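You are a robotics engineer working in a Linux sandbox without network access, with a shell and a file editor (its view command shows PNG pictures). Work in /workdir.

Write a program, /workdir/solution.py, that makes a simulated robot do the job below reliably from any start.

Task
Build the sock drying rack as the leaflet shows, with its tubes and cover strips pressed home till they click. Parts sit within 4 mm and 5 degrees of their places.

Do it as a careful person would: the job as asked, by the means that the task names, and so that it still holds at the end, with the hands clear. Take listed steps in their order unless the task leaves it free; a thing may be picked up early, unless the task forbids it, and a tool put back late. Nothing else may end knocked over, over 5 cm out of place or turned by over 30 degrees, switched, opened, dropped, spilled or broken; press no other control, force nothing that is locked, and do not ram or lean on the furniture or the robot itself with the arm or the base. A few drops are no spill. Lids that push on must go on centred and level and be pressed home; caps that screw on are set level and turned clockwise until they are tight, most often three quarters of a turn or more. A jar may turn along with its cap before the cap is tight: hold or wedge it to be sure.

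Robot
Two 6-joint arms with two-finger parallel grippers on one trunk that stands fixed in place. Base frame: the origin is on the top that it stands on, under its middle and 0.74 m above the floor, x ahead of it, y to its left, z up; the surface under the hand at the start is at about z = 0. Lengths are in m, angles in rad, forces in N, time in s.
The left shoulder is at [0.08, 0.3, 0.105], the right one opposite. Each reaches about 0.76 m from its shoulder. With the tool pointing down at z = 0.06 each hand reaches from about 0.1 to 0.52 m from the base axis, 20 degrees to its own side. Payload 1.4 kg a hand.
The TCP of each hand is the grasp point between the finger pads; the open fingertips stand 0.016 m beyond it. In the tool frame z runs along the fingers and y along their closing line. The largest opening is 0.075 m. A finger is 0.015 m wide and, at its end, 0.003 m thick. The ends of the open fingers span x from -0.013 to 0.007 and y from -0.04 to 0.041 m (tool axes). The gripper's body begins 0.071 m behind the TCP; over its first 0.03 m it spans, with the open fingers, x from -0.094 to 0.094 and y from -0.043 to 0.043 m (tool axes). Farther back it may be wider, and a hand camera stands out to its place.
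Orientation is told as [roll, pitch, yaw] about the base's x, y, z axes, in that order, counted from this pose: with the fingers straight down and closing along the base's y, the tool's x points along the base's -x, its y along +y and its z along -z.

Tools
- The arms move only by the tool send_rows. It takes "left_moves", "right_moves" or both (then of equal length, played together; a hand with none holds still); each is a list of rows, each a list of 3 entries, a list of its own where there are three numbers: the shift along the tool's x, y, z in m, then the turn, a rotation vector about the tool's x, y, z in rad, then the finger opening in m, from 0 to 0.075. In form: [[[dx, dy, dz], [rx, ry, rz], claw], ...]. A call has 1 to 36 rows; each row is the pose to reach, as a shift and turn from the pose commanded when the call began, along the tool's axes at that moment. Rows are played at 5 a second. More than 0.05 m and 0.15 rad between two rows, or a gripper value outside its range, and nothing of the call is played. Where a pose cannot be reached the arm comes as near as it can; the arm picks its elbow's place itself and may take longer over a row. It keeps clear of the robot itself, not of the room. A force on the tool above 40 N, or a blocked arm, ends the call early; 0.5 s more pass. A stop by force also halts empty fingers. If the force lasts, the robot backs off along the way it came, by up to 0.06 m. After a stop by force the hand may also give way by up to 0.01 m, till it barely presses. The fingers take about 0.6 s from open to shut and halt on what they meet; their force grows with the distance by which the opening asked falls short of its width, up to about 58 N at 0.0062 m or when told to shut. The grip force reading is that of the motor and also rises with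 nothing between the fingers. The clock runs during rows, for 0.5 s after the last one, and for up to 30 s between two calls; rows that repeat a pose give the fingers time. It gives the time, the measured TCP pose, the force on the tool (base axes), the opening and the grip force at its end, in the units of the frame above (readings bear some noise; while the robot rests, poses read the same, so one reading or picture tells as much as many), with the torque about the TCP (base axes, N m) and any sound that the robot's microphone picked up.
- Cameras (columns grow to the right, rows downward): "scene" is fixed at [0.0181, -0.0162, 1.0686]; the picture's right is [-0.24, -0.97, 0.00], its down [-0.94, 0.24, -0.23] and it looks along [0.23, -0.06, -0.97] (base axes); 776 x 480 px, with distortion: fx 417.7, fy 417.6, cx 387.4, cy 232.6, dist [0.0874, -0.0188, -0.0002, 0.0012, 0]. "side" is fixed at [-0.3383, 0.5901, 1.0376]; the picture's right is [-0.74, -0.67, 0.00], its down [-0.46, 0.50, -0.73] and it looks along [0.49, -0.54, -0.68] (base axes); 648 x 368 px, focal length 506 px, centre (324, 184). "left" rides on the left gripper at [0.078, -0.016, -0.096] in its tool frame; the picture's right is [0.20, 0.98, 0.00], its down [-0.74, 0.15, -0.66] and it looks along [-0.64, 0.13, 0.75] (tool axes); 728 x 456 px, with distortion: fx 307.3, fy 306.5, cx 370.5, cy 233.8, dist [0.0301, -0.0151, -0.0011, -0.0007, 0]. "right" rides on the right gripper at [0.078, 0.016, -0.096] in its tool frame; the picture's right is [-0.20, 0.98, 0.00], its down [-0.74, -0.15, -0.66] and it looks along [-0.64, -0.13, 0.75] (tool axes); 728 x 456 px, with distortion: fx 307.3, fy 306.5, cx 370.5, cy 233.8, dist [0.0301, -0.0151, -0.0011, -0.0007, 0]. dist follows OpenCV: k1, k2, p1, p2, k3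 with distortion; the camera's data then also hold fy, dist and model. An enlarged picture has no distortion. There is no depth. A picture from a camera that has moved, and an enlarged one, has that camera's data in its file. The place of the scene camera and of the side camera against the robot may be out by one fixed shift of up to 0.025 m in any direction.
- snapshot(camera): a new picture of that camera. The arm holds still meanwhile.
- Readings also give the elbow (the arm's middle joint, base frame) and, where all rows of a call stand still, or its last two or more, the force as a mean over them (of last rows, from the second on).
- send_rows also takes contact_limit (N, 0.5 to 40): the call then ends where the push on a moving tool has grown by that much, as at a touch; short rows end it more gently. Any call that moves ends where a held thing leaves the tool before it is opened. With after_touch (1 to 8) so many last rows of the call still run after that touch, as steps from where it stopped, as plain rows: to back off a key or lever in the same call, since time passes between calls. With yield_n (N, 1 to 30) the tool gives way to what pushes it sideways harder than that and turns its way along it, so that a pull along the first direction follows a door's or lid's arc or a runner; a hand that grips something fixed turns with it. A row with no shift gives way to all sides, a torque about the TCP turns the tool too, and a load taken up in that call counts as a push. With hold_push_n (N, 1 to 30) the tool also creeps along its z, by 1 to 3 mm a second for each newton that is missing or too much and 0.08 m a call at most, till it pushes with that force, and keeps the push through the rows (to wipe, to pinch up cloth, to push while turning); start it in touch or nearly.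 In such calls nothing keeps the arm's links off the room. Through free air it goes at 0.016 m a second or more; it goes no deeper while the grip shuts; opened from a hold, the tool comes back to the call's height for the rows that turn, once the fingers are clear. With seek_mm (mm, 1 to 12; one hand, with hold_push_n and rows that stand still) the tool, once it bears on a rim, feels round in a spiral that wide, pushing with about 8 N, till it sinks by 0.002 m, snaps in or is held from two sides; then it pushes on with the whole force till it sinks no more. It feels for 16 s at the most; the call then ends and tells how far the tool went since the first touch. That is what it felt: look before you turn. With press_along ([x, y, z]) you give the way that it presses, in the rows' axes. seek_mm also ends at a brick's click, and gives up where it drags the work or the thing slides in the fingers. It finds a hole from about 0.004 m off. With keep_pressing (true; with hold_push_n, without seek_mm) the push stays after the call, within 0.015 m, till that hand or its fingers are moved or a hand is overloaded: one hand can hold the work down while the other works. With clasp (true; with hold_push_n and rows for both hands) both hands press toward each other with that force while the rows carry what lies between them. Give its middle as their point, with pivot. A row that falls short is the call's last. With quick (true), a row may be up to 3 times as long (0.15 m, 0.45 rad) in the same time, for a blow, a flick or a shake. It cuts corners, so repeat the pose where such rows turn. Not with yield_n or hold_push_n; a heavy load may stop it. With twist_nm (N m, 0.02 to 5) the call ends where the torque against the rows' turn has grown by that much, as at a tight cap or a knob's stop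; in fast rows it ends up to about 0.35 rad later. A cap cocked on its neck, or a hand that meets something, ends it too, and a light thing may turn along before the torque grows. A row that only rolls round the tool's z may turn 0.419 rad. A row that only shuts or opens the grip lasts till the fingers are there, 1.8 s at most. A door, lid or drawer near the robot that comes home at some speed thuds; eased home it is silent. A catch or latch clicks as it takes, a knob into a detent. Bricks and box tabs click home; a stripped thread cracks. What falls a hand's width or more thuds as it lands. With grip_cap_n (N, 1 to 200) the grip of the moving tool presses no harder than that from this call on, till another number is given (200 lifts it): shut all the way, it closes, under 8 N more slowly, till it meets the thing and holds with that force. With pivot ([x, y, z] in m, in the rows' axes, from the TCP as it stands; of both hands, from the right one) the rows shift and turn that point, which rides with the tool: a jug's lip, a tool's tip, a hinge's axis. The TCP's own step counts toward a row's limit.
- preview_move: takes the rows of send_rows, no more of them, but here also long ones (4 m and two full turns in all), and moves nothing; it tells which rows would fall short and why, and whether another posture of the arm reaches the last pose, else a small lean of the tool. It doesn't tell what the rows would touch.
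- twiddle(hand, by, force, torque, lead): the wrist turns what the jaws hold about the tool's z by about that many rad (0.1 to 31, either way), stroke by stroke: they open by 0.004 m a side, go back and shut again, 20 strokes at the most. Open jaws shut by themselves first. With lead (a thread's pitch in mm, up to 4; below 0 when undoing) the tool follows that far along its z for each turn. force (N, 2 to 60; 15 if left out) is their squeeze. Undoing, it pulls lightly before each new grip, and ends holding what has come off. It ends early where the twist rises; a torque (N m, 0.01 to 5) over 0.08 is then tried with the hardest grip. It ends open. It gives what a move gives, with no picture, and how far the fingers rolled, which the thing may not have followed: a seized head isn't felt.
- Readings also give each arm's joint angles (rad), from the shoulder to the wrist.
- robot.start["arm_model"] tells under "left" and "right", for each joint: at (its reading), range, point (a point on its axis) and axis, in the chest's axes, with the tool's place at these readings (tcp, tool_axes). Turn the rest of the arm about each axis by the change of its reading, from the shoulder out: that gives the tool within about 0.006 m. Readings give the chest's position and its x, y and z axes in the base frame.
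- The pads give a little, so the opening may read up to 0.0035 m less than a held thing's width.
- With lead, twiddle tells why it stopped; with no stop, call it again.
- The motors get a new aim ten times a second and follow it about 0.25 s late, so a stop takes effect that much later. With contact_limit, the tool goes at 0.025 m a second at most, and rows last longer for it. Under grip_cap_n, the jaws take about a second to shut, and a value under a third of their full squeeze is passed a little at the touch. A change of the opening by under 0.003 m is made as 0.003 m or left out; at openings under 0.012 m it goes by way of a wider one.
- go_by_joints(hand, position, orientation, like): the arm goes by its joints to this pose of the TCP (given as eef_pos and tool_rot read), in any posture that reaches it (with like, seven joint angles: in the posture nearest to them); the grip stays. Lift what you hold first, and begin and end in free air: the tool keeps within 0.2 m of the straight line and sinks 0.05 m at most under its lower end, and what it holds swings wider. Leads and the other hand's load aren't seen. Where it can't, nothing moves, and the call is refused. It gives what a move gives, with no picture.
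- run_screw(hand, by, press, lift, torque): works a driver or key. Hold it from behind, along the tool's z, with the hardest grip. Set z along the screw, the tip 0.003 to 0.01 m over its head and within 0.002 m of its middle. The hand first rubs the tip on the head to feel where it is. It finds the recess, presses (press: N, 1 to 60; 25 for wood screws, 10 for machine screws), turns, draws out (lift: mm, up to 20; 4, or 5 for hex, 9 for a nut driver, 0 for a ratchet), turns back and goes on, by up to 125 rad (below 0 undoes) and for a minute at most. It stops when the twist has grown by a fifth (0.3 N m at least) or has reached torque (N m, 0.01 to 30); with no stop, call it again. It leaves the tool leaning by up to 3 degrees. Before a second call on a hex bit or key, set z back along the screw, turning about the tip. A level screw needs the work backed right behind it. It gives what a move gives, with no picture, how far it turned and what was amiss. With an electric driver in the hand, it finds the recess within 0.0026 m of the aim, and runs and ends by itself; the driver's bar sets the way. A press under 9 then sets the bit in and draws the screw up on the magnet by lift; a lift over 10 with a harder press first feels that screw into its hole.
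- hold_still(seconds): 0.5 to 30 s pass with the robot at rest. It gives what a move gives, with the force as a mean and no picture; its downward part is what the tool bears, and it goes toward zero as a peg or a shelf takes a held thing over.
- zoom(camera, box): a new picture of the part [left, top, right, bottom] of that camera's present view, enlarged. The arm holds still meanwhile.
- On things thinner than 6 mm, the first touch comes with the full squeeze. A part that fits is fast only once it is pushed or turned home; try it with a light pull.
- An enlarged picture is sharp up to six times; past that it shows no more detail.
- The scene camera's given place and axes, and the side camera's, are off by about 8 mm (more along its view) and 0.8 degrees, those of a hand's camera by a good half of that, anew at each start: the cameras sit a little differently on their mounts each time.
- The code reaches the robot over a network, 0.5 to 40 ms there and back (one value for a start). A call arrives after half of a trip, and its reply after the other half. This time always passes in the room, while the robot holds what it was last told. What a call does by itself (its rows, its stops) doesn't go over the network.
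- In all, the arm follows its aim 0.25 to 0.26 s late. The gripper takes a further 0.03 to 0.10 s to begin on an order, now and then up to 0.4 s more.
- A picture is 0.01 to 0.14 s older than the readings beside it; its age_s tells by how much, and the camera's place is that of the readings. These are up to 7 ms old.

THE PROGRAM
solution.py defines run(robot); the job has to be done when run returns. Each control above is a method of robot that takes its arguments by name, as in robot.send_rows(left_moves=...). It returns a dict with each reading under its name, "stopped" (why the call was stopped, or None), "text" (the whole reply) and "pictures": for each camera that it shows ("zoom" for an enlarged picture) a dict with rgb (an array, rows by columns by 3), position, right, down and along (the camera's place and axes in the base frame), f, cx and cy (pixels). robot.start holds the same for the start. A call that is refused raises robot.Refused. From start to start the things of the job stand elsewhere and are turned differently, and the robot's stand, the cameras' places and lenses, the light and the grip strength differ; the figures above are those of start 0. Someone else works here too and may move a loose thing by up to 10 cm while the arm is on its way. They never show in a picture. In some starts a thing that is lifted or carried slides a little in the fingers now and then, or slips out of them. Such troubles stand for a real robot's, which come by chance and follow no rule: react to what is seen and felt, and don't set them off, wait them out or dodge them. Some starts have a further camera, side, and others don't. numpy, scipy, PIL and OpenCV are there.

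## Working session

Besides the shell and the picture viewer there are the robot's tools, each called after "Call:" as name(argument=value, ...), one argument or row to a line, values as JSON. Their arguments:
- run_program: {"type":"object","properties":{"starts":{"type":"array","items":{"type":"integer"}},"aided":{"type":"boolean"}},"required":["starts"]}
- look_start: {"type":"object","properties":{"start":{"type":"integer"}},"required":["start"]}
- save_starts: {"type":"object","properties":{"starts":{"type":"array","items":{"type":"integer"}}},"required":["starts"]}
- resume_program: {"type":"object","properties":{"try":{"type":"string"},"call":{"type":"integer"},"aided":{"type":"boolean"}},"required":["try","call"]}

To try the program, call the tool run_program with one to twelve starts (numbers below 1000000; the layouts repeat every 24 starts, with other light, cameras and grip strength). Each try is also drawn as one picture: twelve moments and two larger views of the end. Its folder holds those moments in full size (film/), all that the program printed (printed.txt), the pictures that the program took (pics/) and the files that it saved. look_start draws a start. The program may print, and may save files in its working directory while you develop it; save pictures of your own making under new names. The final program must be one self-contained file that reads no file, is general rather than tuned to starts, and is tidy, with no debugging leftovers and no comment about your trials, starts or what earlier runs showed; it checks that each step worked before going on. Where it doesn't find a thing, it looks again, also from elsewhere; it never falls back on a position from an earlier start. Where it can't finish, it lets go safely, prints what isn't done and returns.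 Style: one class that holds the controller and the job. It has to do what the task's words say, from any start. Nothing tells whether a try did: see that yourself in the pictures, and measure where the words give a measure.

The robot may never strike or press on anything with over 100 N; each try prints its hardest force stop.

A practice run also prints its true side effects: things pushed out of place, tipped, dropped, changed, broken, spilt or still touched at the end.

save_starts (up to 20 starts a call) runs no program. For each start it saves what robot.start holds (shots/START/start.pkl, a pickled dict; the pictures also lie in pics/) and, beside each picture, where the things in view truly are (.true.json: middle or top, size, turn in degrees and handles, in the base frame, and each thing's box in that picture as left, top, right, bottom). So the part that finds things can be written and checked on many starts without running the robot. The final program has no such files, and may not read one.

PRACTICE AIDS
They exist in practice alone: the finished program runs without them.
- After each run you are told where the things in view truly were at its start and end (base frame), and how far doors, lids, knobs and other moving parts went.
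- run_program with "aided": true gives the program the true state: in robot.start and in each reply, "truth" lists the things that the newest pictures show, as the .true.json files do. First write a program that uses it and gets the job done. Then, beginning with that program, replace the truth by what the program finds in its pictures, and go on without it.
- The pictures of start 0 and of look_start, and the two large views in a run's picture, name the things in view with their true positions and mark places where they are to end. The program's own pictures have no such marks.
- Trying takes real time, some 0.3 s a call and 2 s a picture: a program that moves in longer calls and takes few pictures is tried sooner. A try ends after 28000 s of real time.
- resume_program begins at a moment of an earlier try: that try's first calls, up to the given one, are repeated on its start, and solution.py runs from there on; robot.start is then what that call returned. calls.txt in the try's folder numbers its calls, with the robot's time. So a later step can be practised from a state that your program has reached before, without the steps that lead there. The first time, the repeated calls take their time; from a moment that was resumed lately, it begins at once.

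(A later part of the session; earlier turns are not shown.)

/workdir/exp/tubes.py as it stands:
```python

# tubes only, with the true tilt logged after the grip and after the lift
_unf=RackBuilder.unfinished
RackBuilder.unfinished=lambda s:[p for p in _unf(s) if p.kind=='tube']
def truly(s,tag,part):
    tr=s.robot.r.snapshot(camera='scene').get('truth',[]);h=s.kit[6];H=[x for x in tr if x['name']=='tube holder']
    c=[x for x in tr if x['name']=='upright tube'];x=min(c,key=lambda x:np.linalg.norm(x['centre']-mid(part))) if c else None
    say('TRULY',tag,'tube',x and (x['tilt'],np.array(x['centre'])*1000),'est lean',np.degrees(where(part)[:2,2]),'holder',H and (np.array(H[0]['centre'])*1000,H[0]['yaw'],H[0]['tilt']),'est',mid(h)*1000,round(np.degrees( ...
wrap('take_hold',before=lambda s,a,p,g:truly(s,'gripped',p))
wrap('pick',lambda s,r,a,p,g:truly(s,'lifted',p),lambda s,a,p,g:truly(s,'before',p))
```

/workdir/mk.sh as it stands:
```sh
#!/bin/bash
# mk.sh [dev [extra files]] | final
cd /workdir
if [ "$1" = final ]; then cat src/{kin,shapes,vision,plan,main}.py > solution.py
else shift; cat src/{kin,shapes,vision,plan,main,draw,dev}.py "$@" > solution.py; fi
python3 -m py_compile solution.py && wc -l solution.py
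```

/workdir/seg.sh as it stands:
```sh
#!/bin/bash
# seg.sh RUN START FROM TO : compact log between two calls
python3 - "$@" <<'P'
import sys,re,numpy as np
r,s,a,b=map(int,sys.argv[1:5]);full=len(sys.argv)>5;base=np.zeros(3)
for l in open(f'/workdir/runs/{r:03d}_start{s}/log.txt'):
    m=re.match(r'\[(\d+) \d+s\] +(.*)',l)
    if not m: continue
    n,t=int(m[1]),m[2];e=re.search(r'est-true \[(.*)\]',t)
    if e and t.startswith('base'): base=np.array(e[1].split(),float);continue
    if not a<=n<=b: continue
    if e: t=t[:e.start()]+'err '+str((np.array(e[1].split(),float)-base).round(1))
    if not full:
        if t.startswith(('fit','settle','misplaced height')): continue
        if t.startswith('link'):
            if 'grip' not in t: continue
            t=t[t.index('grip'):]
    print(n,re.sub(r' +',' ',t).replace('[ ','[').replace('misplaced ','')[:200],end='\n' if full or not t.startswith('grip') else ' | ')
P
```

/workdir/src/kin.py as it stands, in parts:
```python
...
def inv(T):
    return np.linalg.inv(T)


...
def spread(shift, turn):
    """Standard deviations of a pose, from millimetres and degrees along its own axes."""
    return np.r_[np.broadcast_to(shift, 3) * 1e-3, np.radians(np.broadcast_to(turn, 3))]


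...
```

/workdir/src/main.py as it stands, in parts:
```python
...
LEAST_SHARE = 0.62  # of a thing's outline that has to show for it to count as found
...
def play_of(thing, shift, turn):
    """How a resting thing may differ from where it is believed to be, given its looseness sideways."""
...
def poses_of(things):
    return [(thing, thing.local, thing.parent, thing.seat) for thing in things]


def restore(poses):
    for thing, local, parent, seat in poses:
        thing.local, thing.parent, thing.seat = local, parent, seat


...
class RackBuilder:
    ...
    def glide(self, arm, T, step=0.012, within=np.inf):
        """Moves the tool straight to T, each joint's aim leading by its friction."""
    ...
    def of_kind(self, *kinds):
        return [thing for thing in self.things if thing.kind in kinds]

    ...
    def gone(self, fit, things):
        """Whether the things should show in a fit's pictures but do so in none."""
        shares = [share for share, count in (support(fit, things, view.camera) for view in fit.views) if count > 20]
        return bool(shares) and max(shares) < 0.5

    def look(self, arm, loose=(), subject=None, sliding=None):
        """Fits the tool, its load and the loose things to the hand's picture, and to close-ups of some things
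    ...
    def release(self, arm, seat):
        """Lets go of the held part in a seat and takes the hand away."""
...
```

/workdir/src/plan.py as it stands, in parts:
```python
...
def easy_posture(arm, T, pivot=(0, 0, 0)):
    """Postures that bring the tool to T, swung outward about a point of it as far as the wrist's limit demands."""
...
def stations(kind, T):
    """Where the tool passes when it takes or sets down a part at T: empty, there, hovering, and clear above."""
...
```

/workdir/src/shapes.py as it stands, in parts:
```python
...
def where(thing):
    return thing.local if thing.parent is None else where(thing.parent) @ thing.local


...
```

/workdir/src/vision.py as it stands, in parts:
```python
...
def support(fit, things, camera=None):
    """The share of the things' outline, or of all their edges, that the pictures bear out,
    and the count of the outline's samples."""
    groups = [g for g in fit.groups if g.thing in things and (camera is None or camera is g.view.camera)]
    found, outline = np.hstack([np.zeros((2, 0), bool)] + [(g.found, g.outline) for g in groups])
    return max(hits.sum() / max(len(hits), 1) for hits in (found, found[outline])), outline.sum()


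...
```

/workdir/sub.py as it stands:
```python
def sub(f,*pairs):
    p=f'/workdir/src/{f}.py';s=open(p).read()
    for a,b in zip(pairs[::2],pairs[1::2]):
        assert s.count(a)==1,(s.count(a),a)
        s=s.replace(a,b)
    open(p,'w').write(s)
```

```bash
cd /workdir; cat src/plan.py; ls runs | tail -30; grep -h "TRULY\|PICK\|!!" runs/044_start*/log.txt | cut -c1-260 | head -80
```

```text
# ---------------------------------------------------------------- planning

def chain(*beads):
    """Spheres (x, y, z, radius); between two given ones comes the count of steps from one to the next."""
    steps = [np.linspace(a, b, count + 1)[1:] for a, count, b in zip(beads[::2], beads[1::2], beads[2::2])]
    return np.vstack([beads[0], *steps])


def bar_grasps(height, offsets):
    """Tool poses across a lying bar, and how awkward each is."""
    offset, tilt = (grid.ravel() for grid in np.meshgrid(offsets, np.radians(np.arange(-30, 46, 7.5))))
    poses = shifted(np.outer(offset, EX) + height * UP) @ turned(1, -tilt) @ TOOL_DOWN
    return poses, ((offset - 0.01) / 0.06) ** 2 + (tilt / 0.7) ** 2


def side_grasps(middle, height, offsets):
    """The same across a bar that lies on its side, facing either end."""
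    poses, awkward = bar_grasps(height, offsets)
    return shifted(middle * UP) @ turned(0, np.pi / 2) @ either_way(2, poses), np.tile(awkward, 2)


def tube_grasps(heights, tilts, short=0.0):
    """Tool poses on a standing tube, with the TCP so much short of its axis, and how awkward each is."""
    height, tilt = (grid.ravel() for grid in np.meshgrid(heights, np.radians(tilts)))
    poses = shifted(np.outer(height, UP) - np.outer(short * np.sign(tilt), EX)) @ turned(1, -tilt) @ TOOL_DOWN
    return poses, ((height - 0.085) / 0.06) ** 2 + ((np.abs(tilt) - 0.6) / 0.5) ** 2


def with_makeshifts(usual, makeshifts):
    """Adds grasps that are meant for a part which has fallen."""
    return np.concatenate([usual[0], makeshifts[0]]), np.r_[usual[1], makeshifts[1] + 25]


def fingertip_poses():
    """Tool poses that put the lowest corner of the shut fingertips on a spot."""
    tilt, roll = (np.radians(grid.ravel()) for grid in np.meshgrid(np.arange(5, 56, 5), np.arange(-135, 181, 45)))
    corners = np.outer(0.0015 + 0.004 * np.cos(roll), EX) + 0.0145 * UP
    return turned(1, -tilt) @ TOOL_DOWN @ turned(2, roll) @ shifted(-corners), (tilt / 0.6) ** 2 + (roll / 3) ** 2


def either_way(axis, turns):
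    """The given turns of a part, each also with its ends swapped about that axis."""
    return np.concatenate([turns, turned(axis, np.pi) @ turns])


def handling(widths, opening, depth, grasps, alike, beads, ends, leeway=(0,)):
    """How a kind of part is handled: `widths` are the gaps of a grip along its y and its z, `depth` is how far it
    goes into its seat, `alike` are the turns that leave it looking the same, and `leeway` the steps by which
    the hand may be askew where reach is short."""
    return SimpleNamespace(widths=widths, opening=opening, depth=depth, grasps=grasps[0], awkward=grasps[1],
                           alike=alike, beads=np.vstack(beads), ends=np.array(ends, float), leeway=np.array(leeway))


SPINS = np.radians(np.arange(0, 360, 12))
LEEWAY = range(-4, 5)
ALONG_BAR = np.linspace(-0.08, 0.08, 9)
TUBE_GRASPS = with_makeshifts(tube_grasps((0.085, 0.1, 0.12, 0.14), np.arange(15, 70, 9)),
                              tube_grasps((0.09, 0.115, 0.14), (-90, -75, -60, -47, 60, 70, 80, 90), 0.0085))
RAIL_GRASPS = with_makeshifts(bar_grasps(0.033, ALONG_BAR), side_grasps(0.028, 0.007, (-0.034, 0, 0.034)))
ROD_GRASPS = with_makeshifts(bar_grasps(0.006, (-0.085, -0.06, -0.03, 0, 0.03, 0.06, 0.085)),
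                             bar_grasps(0.0095, (-0.085, -0.04, 0, 0.04, 0.085)))
STRIP_GRASPS = with_makeshifts(bar_grasps(0.0175, ALONG_BAR), side_grasps(STRIP_TOP / 2, 0.0175, ALONG_BAR[::2]))
HANDLING = {
    "tube": handling((0.016, 0.016), 0.046, 0.028, TUBE_GRASPS, either_way(0, turned(2, SPINS)),
                     [chain((0, 0, 0.008, TUBE_R), 9, (0, 0, 0.152, TUBE_R))], [(0, 0, 0), (0, 0, 0.06)]),
    "rail": handling((0.02, 0.022), 0.042, 0.017, RAIL_GRASPS, either_way(2, [np.eye(4)]),
                     [chain((-0.1, 0, 0.029, 0.012), 12, (0.1, 0, 0.029, 0.012)),
                      chain((-SOCKET_Y, 0, 0.012, 0.014), 1, (SOCKET_Y, 0, 0.012, 0.014))],
                     [(-SOCKET_Y, 0, 0), (SOCKET_Y, 0, 0)], LEEWAY),
    "rod": handling((0.01, 0.01), 0.028, 0.012, ROD_GRASPS, either_way(2, turned(0, SPINS)),
                    [chain((-0.126, 0, 0, 0.006), 18, (0.126, 0, 0, 0.006))], [(-SOCKET_X, 0, 0), (SOCKET_X, 0, 0)]),
    "strip": handling((0.02, 0.01), 0.042, 0.008, STRIP_GRASPS, either_way(2, [np.eye(4)]),
                      [chain((-0.103, y, 0.005, 0.005), 12, (0.103, y, 0.005, 0.005)) for y in (-0.005, 0.005)],
                      [(-PEG_X, 0, 0), (PEG_X, 0, 0)], LEEWAY)}
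HANDLING["tube"].alike[len(SPINS):, 2, 3] = TUBE_LENGTH
HANDLING["spot"] = handling((0, 0), 0, 0.006, fingertip_poses(), turned(2, SPINS), [(0, 0, 0.005, 0)], [(0, 0, 0)])
HOVER = 0.008  # gap under a part while it is lined up with its seat
LEAST_OUTREACH = 0.045
SLANTS = (0, 0.07, 0.14, 0.21, 0.28)
PRESSES = (14, 22, 28, 34)  # N, tried in turn till a part clicks

LINK_BEADS = {1: chain((0, 0, 0.19, 0.038), 2, (0, 0, 0.27, 0.045)),
              2: chain((-0.03, 0, 0.02, 0.07), 1, (-0.06, 0, 0.1, 0.04), 3, (-0.06, 0, 0.245, 0.045)),
              3: chain((-0.02, 0, 0.07, 0.06))}
PALM_BEADS = np.vstack([chain((-0.05, 0, -0.18, 0.045), 2, (-0.05, 0, -0.11, 0.042))]
                       + [chain((-0.084, y, -0.076, 0.016), 3, (-0.004, y, -0.076, 0.016)) for y in (-0.032, 0, 0.032)])
FINGER_BEADS = chain((-0.002, 0, -0.05, 0.0105), 4, (0.004, 0, -0.014, 0.0035), 4, (0.005, 0, 0.013, 0.002), 1,
                     (-0.003, 0, 0.013, 0.002), 4, (-0.025, 0, -0.016, 0.003), 3, (-0.045, 0, -0.043, 0.008), 3,
                     (-0.088, 0, -0.059, 0.009))


def arm_beads(arm, q, gap, load=None):
    """Centres and radii of spheres that fill an arm in the postures q; `load` holds more, in the tool's frame."""
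    fingers = [FINGER_BEADS + np.outer(gap / 2 + FINGER_BEADS[:, 3], (0, side, 0, 0)) for side in (-1, 1)]
    eye = arm.camera.local[:3, 3]
    camera = chain((0, eye[1], -0.116, 0.013), 2, (0.05, eye[1], -0.116, 0.013), 1, (*(eye + (0.009, 0, -0.011)), 0.03))
    sets = [*LINK_BEADS.items(), (6, np.vstack([PALM_BEADS, camera, *fingers]))] + ([] if load is None else [(6, load)])
    frames = true_frames(arm.hand, arm.errors, q)
    centres = [beads[..., :3] @ frames[:, link, :3, :3].transpose(0, 2, 1) + frames[:, link, None, :3, 3]
               for link, beads in sets]
    radii = [beads.reshape(-1, *beads.shape[-2:])[0, :, 3] for _, beads in sets]
    return np.float32(np.concatenate(centres, 1)), np.float32(np.concatenate(radii))


def load_beads(kind, grasps):
    """The spheres of a held part in the tool's frame."""
    beads = HANDLING[kind].beads
    placed = np.c_[beads[:, :3], np.ones(len(beads))] @ np.swapaxes(inv(grasps), -1, -2)
    placed[..., 3] = beads[:, 3]
    return placed


def obstacles_of(things, other_arm=None):
    """The rounded boxes that an arm has to keep clear of."""
    boxes = [(where(thing) @ shifted(row[:3]), row[3:]) for thing in things for row in thing.shape.bulk]
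    if other_arm:
        centres, radii = arm_beads(other_arm, other_arm.q[None], 0)
        boxes += [(shifted(centre), (0, 0, 0, r + 0.035)) for centre, r in zip(centres[0], radii) if r > 0.02]
        boxes += [(where(other_arm.tool) @ shifted((-0.04, 0, -0.04)), (0.05, 0.05, 0.05, 0.02))]
    frames, sizes = np.float32(inv([T for T, _ in boxes])), np.float32([size for _, size in boxes])
    return SimpleNamespace(turns=frames[:, :3, :3].transpose(1, 2, 0).copy(), shifts=frames[:, :3, 3].T,
                           halves=sizes[:, :3].T, radii=sizes[:, 3])


def distance_to(obstacles, centres, radii):
    """The least distance from each row of spheres to the obstacles."""
    nearest = []
    for points in np.array_split(centres.reshape(-1, 3), 1 + centres.size // 6000):
        squares = sum(np.maximum(np.abs(points @ turn + shift) - half, 0) ** 2
                      for turn, shift, half in zip(obstacles.turns, obstacles.shifts, obstacles.halves))
        nearest.append((np.sqrt(squares) - obstacles.radii).min(1))
    return (np.concatenate(nearest).reshape(centres.shape[:2]) - radii).min(1)


def rest_on(part, bearers, eye):
    """Raises and tilts a fallen part along the line of sight, just enough for it to lie on what is under it."""
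    beads = load_beads(part.kind, inv(where(part)))
    close = np.linalg.norm(np.diff(beads, axis=0), axis=1) < 0.02
    beads = np.vstack([beads, *np.linspace(beads[:-1][close], beads[1:][close], 4)])
    middle = beads[:, :3].mean(0)
    sight = unit(eye - middle)
    lift, tilt = (grid.ravel() for grid in np.meshgrid(np.arange(0, 0.06, 0.002), np.arange(-14, 15) * 0.025))
    moves = np.c_[np.outer(lift, sight), np.outer(tilt, unit(np.cross(sight, beads[1, :3] - beads[0, :3])))]
    moves = shifted(middle) @ untwist(moves) @ shifted(-middle)
    centres = np.array([apply(move, beads[:, :3]) for move in moves])
    sunk = distance_to(obstacles_of(bearers), centres, beads[:, 3]) < -0.004
    best = np.argmin(sunk + lift + 0.05 * np.abs(tilt))
    part.local = shifted(0.003 * UP * bool(lift[best] or tilt[best])) @ moves[best] @ part.local


def surroundings(things, other_arm):
    """The obstacles for an arm, and those of them that are no part of the robot."""
    obstacles = obstacles_of(things, other_arm)
    obstacles.outer = obstacles_of([thing for thing in things if thing.kind != "body"])
    return obstacles


def clearance(arm, q, gap, load, obstacles):
    """The least distance, in each posture, to the obstacles and from the hand to the upper arm.
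    Near the shoulder the arm strays little, so a distance there counts threefold."""
    shoulder = true_frames(arm.hand, arm.errors, q)[:, None, 1, :3]
    root = shoulder[..., 3] + np.linspace(0.05, 0.17, 6)[:, None] * shoulder[..., 2]
    centres, radii = arm_beads(arm, q, gap, load)
    upper, hand = slice(len(LINK_BEADS[1])), slice(sum(map(len, LINK_BEADS.values())), None)
    own = np.linalg.norm(centres[:, hand, None] - centres[:, None, upper], axis=3) - radii[hand, None] - radii[upper]
    return np.min([distance_to(obstacles, centres, radii), own.min((1, 2)),
                   3 * distance_to(obstacles.outer, root, 0.035)], 0)


GUARDED = obstacles_of([make_thing("guard", np.eye(4))])


def guard_clearance(arm, q):
    """How far postures are from those that the robot refuses as too near to its own body."""
    beads = np.array([(-0.037, 0, -0.075, 0.08), (0.085, arm.camera.local[1, 3], -0.111, 0.03),
                      (-0.002, -0.039, -0.008, 0.032), (-0.002, 0.039, -0.008, 0.032)])
    frames = shifted(ARM_FOOT[arm.hand]) @ link_frames(q)
    centres = beads[:, :3] @ frames[:, 6, :3, :3].transpose(0, 2, 1) + frames[:, 6, None, :3, 3]
    upper_arm = np.linspace(frames[:, 1, :3, 3], frames[:, 2, :3, 3], 9, axis=1)
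    own = np.linalg.norm(centres[:, None] - upper_arm[:, :, None], axis=3) - beads[:, 3] - 0.03
    return np.minimum(distance_to(GUARDED, centres, beads[:, 3]), own.min((1, 2)))


def outreach(q):
    """How far the wrist stands out from the arm's upright axis; near it, the arm's yaw is ill defined."""
    wrist = link_frames(q)[..., 4, :, 3]
    return wrist[..., 0] * np.cos(q[..., 0]) + wrist[..., 1] * np.sin(q[..., 0])


def posture(arm, T):
    return motor_angles(arm.hand, arm.errors, T @ inv(arm.bias))


def easy_posture(arm, T, pivot=(0, 0, 0)):
    """Postures that bring the tool to T, swung outward about a point of it as far as the wrist's limit demands."""
    out = T[..., :3, 3] - T[..., :3, :3] @ TCP_OFFSET - ARM_FOOT[arm.hand]
    yaw, T = np.arctan2(out[..., 1], out[..., 0]), T @ shifted(pivot)
    for _ in range(9):
        q = posture(arm, T @ inv(shifted(pivot)))
        excess = np.nan_to_num(np.maximum(q[..., 3] - Q_HIGH[3], (Q_LOW[2] - q[..., 2]) / 3) + 0.04, nan=0.15)
        if np.all(excess < 0.002):
            break
        swing = turned(2, yaw) @ turned(1, -0.8 * np.clip(excess, 0, 0.25)) @ turned(2, -yaw)
        T[..., :3, :3] = (swing @ T)[..., :3, :3]
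    return q


def stations(kind, T):
    """Where the tool passes when it takes or sets down a part at T: empty, there, hovering, and clear above."""
    depth = HANDLING[kind].depth
    lean = T[..., 2:3, 1]
    between_fingers = unit(UP - lean * T[..., :3, 1] - lean ** 2 * T[..., :3, 2])
    away = T @ shifted((0, 0, -0.055)) if kind == "tube" else shifted(0.045 * between_fingers) @ T
    return away, T, shifted((depth + HOVER) * UP) @ T, shifted((depth + 0.035) * UP) @ T


def press_offset(arm, q, point, force, slant=0.0):
    """By how much the motors' aim has to lead the posture q for the tool to press down at a point.
    With a slant, that share of the force goes outward, away from the arm's foot."""
    outward = turned(2, q[..., 0])[..., :3, 0]
    push = force * (slant * outward - UP)[..., None, :]
    return joint_torques(true_frames(arm.hand, arm.errors, q), point, push) * (1 / STIFFNESS + ERROR_MEAN[6:12])


def press_costs(arm, q):
    """For each slant: how hard it is to press from the postures q; inf where the robot would not take such an aim."""
    tips, costs = true_frames(arm.hand, arm.errors, q)[:, 6, :3, 3], []
    for slant in SLANTS:
        aim = q + press_offset(arm, q, tips, PRESSES[-2], slant)
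        taken = (headroom(aim) > 0) & (outreach(aim) > 0.7 * LEAST_OUTREACH) & (guard_clearance(arm, aim) > 0.008)
        costs.append(np.where(taken, (np.abs(aim - q)[:, 3:].max(1) / 0.35) ** 2 + 15 * slant, np.inf))
    return np.array(costs)


def visit_costs(arm, kind, poses, grasps, obstacles, seating):
    """How hard it is to take or seat a part at poses, given in rows with one for each grasp; inf if impossible."""
    T = (poses @ grasps).reshape(-1, 4, 4)
    costs = np.full(len(T), np.inf)
    able = np.flatnonzero(headroom(joint_angles(inv(shifted(ARM_FOOT[arm.hand])) @ T)) > -0.1)
    away, at, hover, above = stations(kind, T[able])
    q = np.array([easy_posture(arm, away), posture(arm, at), posture(arm, hover), easy_posture(arm, above)])
    room = headroom(q[1:3]).min(0)
    good = (room > 0.04) & (headroom(q).min(0) > 0.01) & (outreach(q).min(0) > LEAST_OUTREACH)
    able, q, room = able[good], q[:, good], room[good]
    if len(able):
        how, load = HANDLING[kind], load_beads(kind, grasps[able % len(grasps)])
        space = np.min([clearance(arm, q[0], how.opening, None, obstacles) - 0.006,
                        clearance(arm, q[1], how.opening, None, obstacles),
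                        clearance(arm, q[3], how.widths[0], load, obstacles) - 0.006], 0)
        stretch = 2 * ramp(q[2, :, 2], 1.0, 0.4) + ramp(np.abs(q[1, :, 4]), 0.7, 1.3) + ramp(outreach(q[1]), 0.13, 0.04)
        guard = np.min([guard_clearance(arm, postures) for postures in q], 0)
        effort = (3 * ramp(space, 0.012, 0) ** 3 + 2 * ramp(room, 0.2, 0.04) ** 2 + 2 * stretch ** 2
                  + 16 * ramp(guard, 0.035, -0.005) ** 2 + (space < 0.0005) * (50 - 5000 * space))
        costs[able] = np.where((space > -0.0018) & (guard > -0.005), effort, np.inf)
        if seating and kind in ("tube", "spot"):
            costs[able] += np.minimum(press_costs(arm, q[1]).min(0), np.inf if kind == "spot" else 8)
    return costs.reshape(len(poses), -1)


def best_visits(arm, kind, pose, grasps, obstacles, seating=False):
    """For each grasp: the least cost of a visit to a part at that pose, and the turn of the part that gives it.
    Where reach is short, a bar is seated leaning over, or taken askew so that the fingers swing it round."""
    how = HANDLING[kind]
    if seating:
        askew = turned(0, np.outer(0.07 * how.leeway, np.ones(len(grasps))))
    else:
        askew = shifted(grasps[:, :3, 3]) @ turned(2, 0.17 * how.leeway)[:, None] @ shifted(-grasps[:, :3, 3])
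    turns = (how.alike[:, None, None] @ askew).reshape(-1, *grasps.shape)
    steps = np.tile(np.abs(how.leeway), len(how.alike))[:, None]
    costs = visit_costs(arm, kind, pose @ turns, grasps, obstacles, seating) + 2 * (steps > 0) + 0.6 * steps ** 2
    return costs.min(0), turns[costs.argmin(0), np.arange(len(grasps))]


LEVERS = np.array([0.4, 0.4, 0.35, 0.25, 0.2, 0.12])  # m that the hand moves per rad of each joint


def span(a, b):
    return np.linalg.norm((b - a) * LEVERS, axis=-1)


def find_route(start, goal, space_at, rng):
    """Postures from start to goal with free straight moves between them (two random trees), or None."""
    ends = np.array([start, goal])
    least = space_at(ends)
    least = np.minimum(0.7 * least, least - 0.002)

    def free(a, b):
        q = np.linspace(a, b, 2 + int(span(a, b) / 0.012))
        return np.all(space_at(q) >= np.minimum((least + 0.12 * span(ends, q[:, None])).min(1), 0.035))

    trees = [[[start]], [[goal]]]
    route = [start, goal] if free(start, goal) else None
    for attempt in range(1500):
        if route:
            return shorten(route, free, rng)
        side = attempt % 2
        aim = start + rng.uniform() * (goal - start) + rng.normal((0, -0.25, -0.25, 0, 0, 0), 0.25 + attempt / 1500)
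        branch = min(trees[side], key=lambda path: span(path[-1], aim))
        step = (aim - branch[-1]) * min(1, rng.uniform(0.03, 0.25) / span(branch[-1], aim))
        node = np.clip(branch[-1] + step, Q_LOW + 0.05, Q_HIGH - 0.05)
        if free(branch[-1], node):
            trees[side].append(branch + [node])
            other = min(trees[1 - side], key=lambda path: span(path[-1], node))
            if free(node, other[-1]):
                route = (branch + [node] + other[::-1])[::-1 if side else 1]
    return None


def shorten(route, free, rng):
    for _ in range(12):
        i, j = np.sort(rng.integers(len(route), size=2))
        if j > i + 1 and free(route[i], route[j]):
            route = route[:i + 1] + route[j:]
    return route


def paced(a, b, step=0.04):
    """Postures for the rows from a to b, easing in and out, with the tool moving by at most `step` a row."""
    if headroom(b) < -0.2:
        raise RuntimeError("a pose is out of reach")
    for count in range(1, 400):
        share = (1 - np.cos(np.linspace(0, np.pi, count + 1))) / 4 + np.linspace(0, 0.5, count + 1)
        q = a + share[:, None] * (b - a)
        tool = link_frames(q)[:, 6]
        moves = np.linalg.norm(twist(inv(tool[:-1]) @ tool[1:]).reshape(-1, 2, 3), axis=2)
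        if np.all(moves < (step, 3.1 * step)) and np.abs(np.diff(q, axis=0)).max() < 4 * step:
            break
    return list(q[1:])
033_start466
033_start467
034_start464
035_start468
035_start469
035_start470
035_start471
035_start472
035_start473
035_start474
035_start475
035_start476
035_start477
035_start478
035_start479
041_start1004
041_start1028
041_start2060
041_start2228
041_start2612
041_start2636
041_start2708
041_start2780
041_start2804
041_start476
042_start2060
043_start2060
044_start1028
044_start2060
044_start2612
[69 132s] TRULY before tube (0, array([ 482., -402.,   85.])) est lean [-3.5 -1. ] holder [] est [ 495. -315.   16.] -88.0
[69 132s] ==== PICK right tube [ 493.2 -406.2   84.7] grasp [ 0.  0. 85.] 33.0
[79 152s] TRULY gripped tube (2, array([ 484., -404.,   85.])) est lean [-0.9 -0.1] holder (array([ 479., -312.,   16.]), -88.0, 0) est [ 495. -315.   16.] -88.0
[80 154s] TRULY lifted tube (2, array([ 485., -404.,  145.])) est lean [-0.7 -0. ] holder (array([ 479., -312.,   16.]), -88.0, 0) est [ 495. -315.   16.] -88.0
[112 216s] TRULY before tube (0, array([ 475., -223.,   85.])) est lean [-0.1  0.1] holder [] est [ 495. -315.   16.] -88.0
[112 216s] ==== PICK right tube [ 491.7 -224.7   85. ] grasp [ 0.  0. 85.] 33.0
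[122 236s] TRULY gripped tube (2, array([ 477., -221.,   85.])) est lean [0.  0.1] holder (array([ 479., -312.,   16.]), -88.0, 0) est [ 495. -315.   16.] -88.0
[123 238s] TRULY lifted tube (2, array([ 477., -221.,  142.])) est lean [ 0.8 -0.1] holder (array([ 479., -312.,   16.]), -88.0, 0) est [ 495. -315.   16.] -88.0
[155 299s] TRULY before tube (0, array([ 479., -343.,   85.])) est lean [-3.4 -1.1] holder [] est [ 495. -315.   16.] -88.0
[155 299s] ==== PICK right tube [ 491.2 -346.5   84.7] grasp [ 0.  0. 85.] 24.0
[165 319s] TRULY gripped tube (4, array([ 484., -340.,   85.])) est lean [-0.6 -0.1] holder (array([ 479., -313.,   16.]), -88.0, 0) est [ 495. -315.   16.] -88.0
[166 322s] TRULY lifted tube (3, array([ 483., -340.,  150.])) est lean [-1.  -0.5] holder (array([ 479., -313.,   16.]), -88.0, 0) est [ 495. -315.   16.] -88.0
[198 386s] TRULY before tube (0, array([ 477., -283.,   85.])) est lean [-0.   0.1] holder [] est [ 495. -315.   16.] -88.0
[198 386s] ==== PICK right tube [ 494.  -284.8   85. ] grasp [ 0.  0. 85.] 33.0
[208 406s] TRULY gripped tube (1, array([ 479., -283.,   85.])) est lean [-0.1  0.1] holder (array([ 479., -313.,   16.]), -88.0, 0) est [ 495. -315.   16.] -88.0
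[209 408s] TRULY lifted tube (1, array([ 478., -283.,  151.])) est lean [-1.1 -0.1] holder (array([ 479., -313.,   16.]), -88.0, 0) est [ 495. -315.   16.] -88.0
[66 130s] TRULY before tube (0, array([ 475., -223.,   85.])) est lean [0.2 0.3] holder [] est [ 485.6 -291.    16. ] -87.5
[66 130s] ==== PICK right tube [ 482.1 -200.8   85. ] grasp [ 0.  0. 85.] 33.0
[76 151s] TRULY gripped tube (1, array([ 476., -223.,   85.])) est lean [0.1 0.1] holder (array([ 479., -312.,   16.]), -88.0, 0) est [ 485.6 -291.    16. ] -87.5
[77 153s] TRULY lifted tube (0, array([ 475., -223.,  151.])) est lean [-1.  -0.4] holder (array([ 479., -312.,   16.]), -88.0, 0) est [ 485.6 -291.    16. ] -87.5
[111 221s] TRULY before tube (0, array([ 479., -343.,   85.])) est lean [-3.1 -3. ] holder [] est [ 485.6 -291.    16. ] -87.5
[111 221s] ==== PICK right tube [ 482.5 -325.1   84.6] grasp [ 0.  0. 85.] 33.0
[121 240s] TRULY gripped tube (3, array([ 479., -347.,   85.])) est lean [-3.5 -3.4] holder (array([ 479., -314.,   16.]), -88.0, 0) est [ 485.6 -291.    16. ] -87.5
[122 242s] TRULY lifted tube (4, array([ 479., -348.,  143.])) est lean [-2.8 -3.6] holder (array([ 468., -313.,   16.]), -84.0, 0) est [ 485.6 -291.    16. ] -87.5
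[162 314s] TRULY before tube (0, array([ 478., -402.,   85.])) est lean [-3.1 -2.7] holder [] est [ 485.6 -291.    16. ] -87.5
[162 314s] ==== PICK right tube [ 485.2 -384.8   84.6] grasp [ 0.  0. 85.] 24.0
[172 334s] TRULY gripped tube (4, array([ 479., -407.,   85.])) est lean [-2.7 -2.1] holder (array([ 469., -313.,   16.]), -84.0, 0) est [ 485.6 -291.    16. ] -87.5
[173 336s] TRULY lifted tube (4, array([ 474., -408.,  141.])) est lean [-2.3 -2.4] holder (array([ 456., -315.,   71.]), -80.0, 1) est [ 485.6 -291.    16. ] -87.5
[180 356s] !! TROUBLE RuntimeError: the tube or its seat is not where it should be IN ['assemble', 'advance', 'place', 'line_up', 'look_at_work']
[189 380s] !! LOSE base [212.   29.1  17. ]
[189 380s] !! LOSE holder [ 485.6 -291.    16. ]
[241 463s] !! LOSE rail [ 402.  -260.3   23.5]
[262 463s] TRULY before tube (0, array([254., 137.,  86.])) est lean [-2.9 -2.7] holder [] est [ 318.9 1029.6   16. ] -89.8
[262 463s] ==== PICK left tube [ 314.9 1055.6   84.7] grasp [ 0.  0. 85.] 15.0
[262 463s] !! TROUBLE RuntimeError: the place is out of reach IN ['assemble', 'advance', 'pick', 'best_turn']
[264 463s] TRULY before tube (0, array([254., 137.,  86.])) est lean [-2.9 -2.7] holder [] est [ 318.9 1029.6   16. ] -89.8
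[264 463s] ==== PICK left tube [ 314.9 1055.6   84.7] grasp [ 0.  0. 85.] 15.0
[264 463s] !! TROUBLE RuntimeError: the place is out of reach IN ['assemble', 'advance', 'pick', 'best_turn']
[266 463s] TRULY before tube (0, array([254., 137.,  86.])) est lean [-2.9 -2.7] holder [] est [ 318.9 1029.6   16. ] -89.8
[266 463s] ==== PICK left tube [ 314.9 1055.6   84.7] grasp [ 0.  0. 85.] 15.0
[266 463s] !! TROUBLE RuntimeError: the place is out of reach IN ['assemble', 'advance', 'pick', 'best_turn']
[268 463s] TRULY before tube (0, array([254., 137.,  86.])) est lean [-2.9 -2.7] holder [] est [ 318.9 1029.6   16. ] -89.8
[268 463s] ==== PICK left tube [ 314.9 1055.6   84.7] grasp [ 0.  0. 85.] 15.0
[268 463s] !! TROUBLE RuntimeError: the place is out of reach IN ['assemble', 'advance', 'pick', 'best_turn']
[270 463s] TRULY before tube (0, array([254., 137.,  86.])) est lean [-2.9 -2.7] holder [] est [ 318.9 1029.6   16. ] -89.8
[270 463s] ==== PICK left tube [ 314.9 1055.6   84.7] grasp [ 0.  0. 85.] 15.0
[270 463s] !! TROUBLE RuntimeError: the place is out of reach IN ['assemble', 'advance', 'pick', 'best_turn']
[272 463s] TRULY before tube (0, array([254., 137.,  86.])) est lean [-2.9 -2.7] holder [] est [ 318.9 1029.6   16. ] -89.8
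[272 463s] ==== PICK left tube [ 314.9 1055.6   84.7] grasp [ 0.  0. 85.] 15.0
[272 463s] !! TROUBLE RuntimeError: the place is out of reach IN ['assemble', 'advance', 'pick', 'best_turn']
[274 463s] TRULY before tube (0, array([254., 137.,  86.])) est lean [-2.9 -2.7] holder [] est [ 318.9 1029.6   16. ] -89.8
[274 463s] ==== PICK left tube [ 314.9 1055.6   84.7] grasp [ 0.  0. 85.] 15.0
[274 463s] !! TROUBLE RuntimeError: the place is out of reach IN ['assemble', 'advance', 'pick', 'best_turn']
[276 463s] TRULY before tube (0, array([254., 137.,  86.])) est lean [-2.9 -2.7] holder [] est [ 318.9 1029.6   16. ] -89.8
[276 463s] ==== PICK left tube [ 314.9 1055.6   84.7] grasp [ 0.  0. 85.] 15.0
[276 463s] !! TROUBLE RuntimeError: the place is out of reach IN ['assemble', 'advance', 'pick', 'best_turn']
[66 134s] TRULY before tube (0, array([ 482., -402.,   85.])) est lean [-3.3 -2.4] holder [] est [ 494.  -296.7   16. ] -87.9
[66 134s] ==== PICK right tube [ 492.6 -390.    84.6] grasp [ 0.  0. 85.] 33.0
[76 154s] TRULY gripped tube (1, array([ 483., -404.,   85.])) est lean [-0.9 -0.6] holder (array([ 479., -312.,   16.]), -88.0, 0) est [ 494.  -296.7   16. ] -87.9
[77 156s] TRULY lifted tube (1, array([ 483., -404.,  145.])) est lean [-0.5 -0.5] holder (array([ 479., -312.,   16.]), -88.0, 0) est [ 494.  -296.7   16. ] -87.9
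[111 222s] TRULY before tube (0, array([ 479., -343.,   85.])) est lean [-3.1 -2.4] holder [] est [ 494.  -296.7   16. ] -87.9
[111 222s] ==== PICK right tube [ 490.7 -330.    84.6] grasp [ 0.  0. 85.] 33.0
[121 240s] TRULY gripped tube (0, array([ 479., -343.,   85.])) est lean [-1.3 -0.9] holder (array([ 479., -312.,   16.]), -88.0, 0) est [ 494.  -296.7   16. ] -87.9
[122 242s] TRULY lifted tube (1, array([ 479., -343.,  141.])) est lean [-0.4 -0.9] holder (array([ 479., -312.,   16.]), -88.0, 0) est [ 494.  -296.7   16. ] -87.9
[159 311s] TRULY before tube (0, array([ 475., -223.,   85.])) est lean [-0.6 -0.4] holder [] est [ 494.  -296.7   16. ] -87.9
[159 311s] ==== PICK right tube [ 490.  -207.4   84.9] grasp [ 0.  0. 85.] 24.0
[169 332s] TRULY gripped tube (2, array([ 477., -223.,   85.])) est lean [-0.1  0.1] holder (array([ 479., -312.,   16.]), -88.0, 0) est [ 494.  -296.7   16. ] -87.9
[170 334s] TRULY lifted tube (2, array([ 476., -224.,  151.])) est lean [-0.9 -0.4] holder (array([ 479., -312.,   16.]), -88.0, 0) est [ 494.  -296.7   16. ] -87.9
[200 395s] TRULY before tube (0, array([ 478., -282.,   85.])) est lean [-3.1 -2.6] holder [] est [ 494.  -296.7   16. ] -87.9
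[200 395s] ==== PICK right tube [ 488.7 -270.5   84.6] grasp [ 0.  0. 85.] 33.0
[210 415s] TRULY gripped tube (3, array([ 476., -285.,   85.])) est lean [-2.7 -2.4] holder (array([ 479., -312.,   16.]), -88.0, 0) est [ 494.  -296.7   16. ] -87.9
[211 417s] TRULY lifted tube (3, array([ 476., -285.,  151.])) est lean [-3.9 -2.4] holder (array([ 479., -312.,   16.]), -88.0, 0) est [ 494.  -296.7   16. ] -87.9
```

```bash
cd /workdir; sed -n 1,60p runs/044_start2060/log.txt | cut -c1-220 | grep -n -i "holder" ; grep -n "PICK" runs/044_start2060/log.txt | head -3; ./seg.sh 44 2060 111 122 full
```

```text
125:[66 130s] ==== PICK right tube [ 482.1 -200.8   85. ] grasp [ 0.  0. 85.] 33.0
177:[111 221s] ==== PICK right tube [ 482.5 -325.1   84.6] grasp [ 0.  0. 85.] 33.0
247:[162 314s] ==== PICK right tube [ 485.2 -384.8   84.6] grasp [ 0.  0. 85.] 24.0
111 fit 44 scene: base 0.98/131 tube 0.98/111
111 base [-0.1 0.1 0. -0.2 0. 3.6]
111 tube true [292. -94. 86.] tilt 0 err [0.6 0.5 -0. ]
111 TRULY before tube (0, array([479., -343., 85.])) est lean [-3.1 -3. ] holder [] est [485.6 -291. 16. ] -87.5
111 ==== PICK right tube [482.5 -325.1 84.6] grasp [0. 0. 85.] 33.0
111 turn [0. 0. 84.] q [-16. 22. 180. 53. -13. -0.] guard [196.1]
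114 settle [0.9 -0.7 0.5 -0.9 1.4 -0.9]
116 fit 45 right: holder 0.95/55 tube 0.42/282 | scene: holder 0.85/42 rail 1.00/75 tube 0.91/160
116 link [0.4 -0.6 -1.1 4.3 2.9 3.5] tube [0.7 -0.5 0.1 7.9 6.8 -0. ]
116 tube true [479. -343. 85.] tilt 0 err [-3.8 -5.9 -0.4]
116 pick tube [-0.4 -0.7 0.1 -0.9 -1.1 0. ]
120 glide [1.3 1. 1.2 3.4 -8.7 2.9] F [-0.9, 0.1, 2.9] gap 0.0455 trail [-2.3 1.7 -2.7] [-3.4 1.4 -1.4] [-2. 1.1 -0.4] [-1.7 1.2 -0.1]
121 TRULY gripped tube (3, array([479., -347., 85.])) est lean [-3.5 -3.4] holder (array([479., -314., 16.]), -88.0, 0) est [485.6 -291. 16. ] -87.5
122 glide [-0.7 -0.3 -5.3 -0.4 14.2 0.3] F [-2.1, 0.0, -4.0] gap 0.0149
122 TRULY lifted tube (4, array([479., -348., 143.])) est lean [-2.8 -3.6] holder (array([468., -313., 16.]), -84.0, 0) est [485.6 -291. 16. ] -87.5
122 ==== PLACE tube [-112. 76. 6.] [268.4 150.9 6. ]
122 turn [0. 0. -156.] q [101. 64. 113. 112. -55. -100.] guard [159.5]
```

View /workdir/runs/044_start2060/fits/045.jpg

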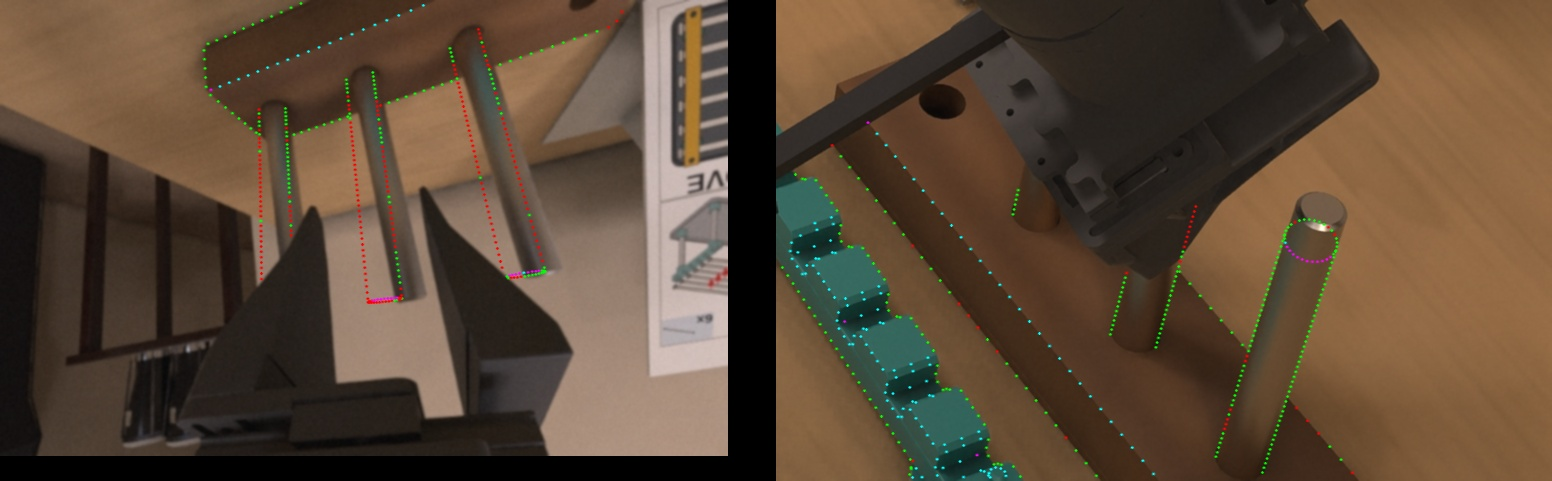

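```bash
cd /workdir; cp -r src old/src_044; cat > /tmp/e.py <<'P'
from sub import sub
sub('main',
'''        return spread((shift / 2, shift / 2, 0.3), (1, 1, 0.01))
''',
'''        lean = 0.03 if thing.parent.kind == "holder" else 1
        return spread((shift / 2, shift / 2, 0.3), (lean, lean, 0.01))
''',
'''        part.play, expected = play_of(part, 2, 1) + part.astray * spread(2, 1), where(part)
        fit = self.look(arm, [part], [part], None if part.parent or part.kind == "tube" else part)
''',
'''        holders = [holder for holder in self.of_kind("holder") if holder is part.parent]
        loose, expected = [part] + holders, where(part)
        for thing in loose:
            thing.play = play_of(thing, 2, 1) + thing.astray * spread(2, 1)
        fit = self.look(arm, loose, loose, None if part.parent or part.kind == "tube" else part)
''',
'''        above = stations(part.kind, where(arm.tool))[3]
        arm.lifted = easy_posture(arm, above)
        self.glide(arm, above)
''',
'''        _, T, _, above = stations(part.kind, where(arm.tool))
        arm.lifted = easy_posture(arm, above)
        self.glide(arm, above)
        if any(self.has_come_along(arm, holder, T) for holder in holders):
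            self.glide(arm, T, 0.006)
            self.release(arm, part.origin)
            raise RuntimeError("the tube sticks in its holder")

    def has_come_along(self, arm, holder, T):
        """Whether the holder has left its place and shows where it would hang if lifted by the tool from T."""
        standing, holder.play = poses_of([holder]), spread(5, 3)
        shown = []
        for pose in (holder.local, where(arm.tool) @ inv(T) @ holder.local):
            if not any(shown):
                holder.local = pose
                shown.append(not self.gone(self.look(arm, [holder], [holder]), [holder]))
        restore(standing)
        return shown == [False, True]
''')
P
PYTHONPATH=. python3 /tmp/e.py; cat t55.py; ls shots | wc -l
```

```text
import pickle,glob,sys,numpy as np
lo=int(sys.argv[1]) if len(sys.argv)>1 else 0
for s in sorted(int(d.split('/')[1]) for d in glob.glob('shots/*')):
    if s<lo: continue
    p=pickle.load(open(f'shots/{s}/start.pkl','rb'))['pictures']['scene']
    tilt=np.degrees(np.arccos(-p['along'][2]))
    if p['position'][2]<1.0 or tilt>33 or len(sys.argv)>2: print(s,s%24,np.round(p['position'],2),'tilt %.0f f %.0f'%(tilt,p['f']))
165
```

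```bash
cd /workdir; cat > /tmp/e.py <<'P'
from sub import sub
sub('main',
'''        """Whether the holder has left its place and shows where it would hang if lifted by the tool from T."""
        standing, holder.play = poses_of([holder]), spread(5, 3)
        shown = []
        for pose in (holder.local, where(arm.tool) @ inv(T) @ holder.local):
            if not any(shown):
                holder.local = pose
                shown.append(not self.gone(self.look(arm, [holder], [holder]), [holder]))
        restore(standing)
        return shown == [False, True]
''',
'''        """Whether the holder is gone from its place and shows where it would hang, lifted by the tool from T."""
        standing = holder.local
        if not self.gone(self.look(arm, [holder], [holder]), [holder]):
            return False
        holder.local, holder.play = where(arm.tool) @ inv(T) @ standing, spread(5, 3)
        share, count = support(self.look(arm, [holder], [holder]), [holder])
        holder.local = standing
        return share > LEAST_SHARE and count > 20
''')
P
PYTHONPATH=. python3 /tmp/e.py; ./mk.sh dev exp/tubes.py; python3 mock.py 3 2>&1 | tail -5
```

```text
2114 solution.py
                                                                                                                                                               ~~~~^^^^^^^
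KeyError: 'yaw'

real 14 cpu 15 {'send_rows': (28, 0), 'snapshotscene': (3, 0), 'zoomscene': (10, 0), 'snapshotleft': (8, 1), 'snapshotright': (8, 1)}
mock 3 seated 0 clicks 0
```

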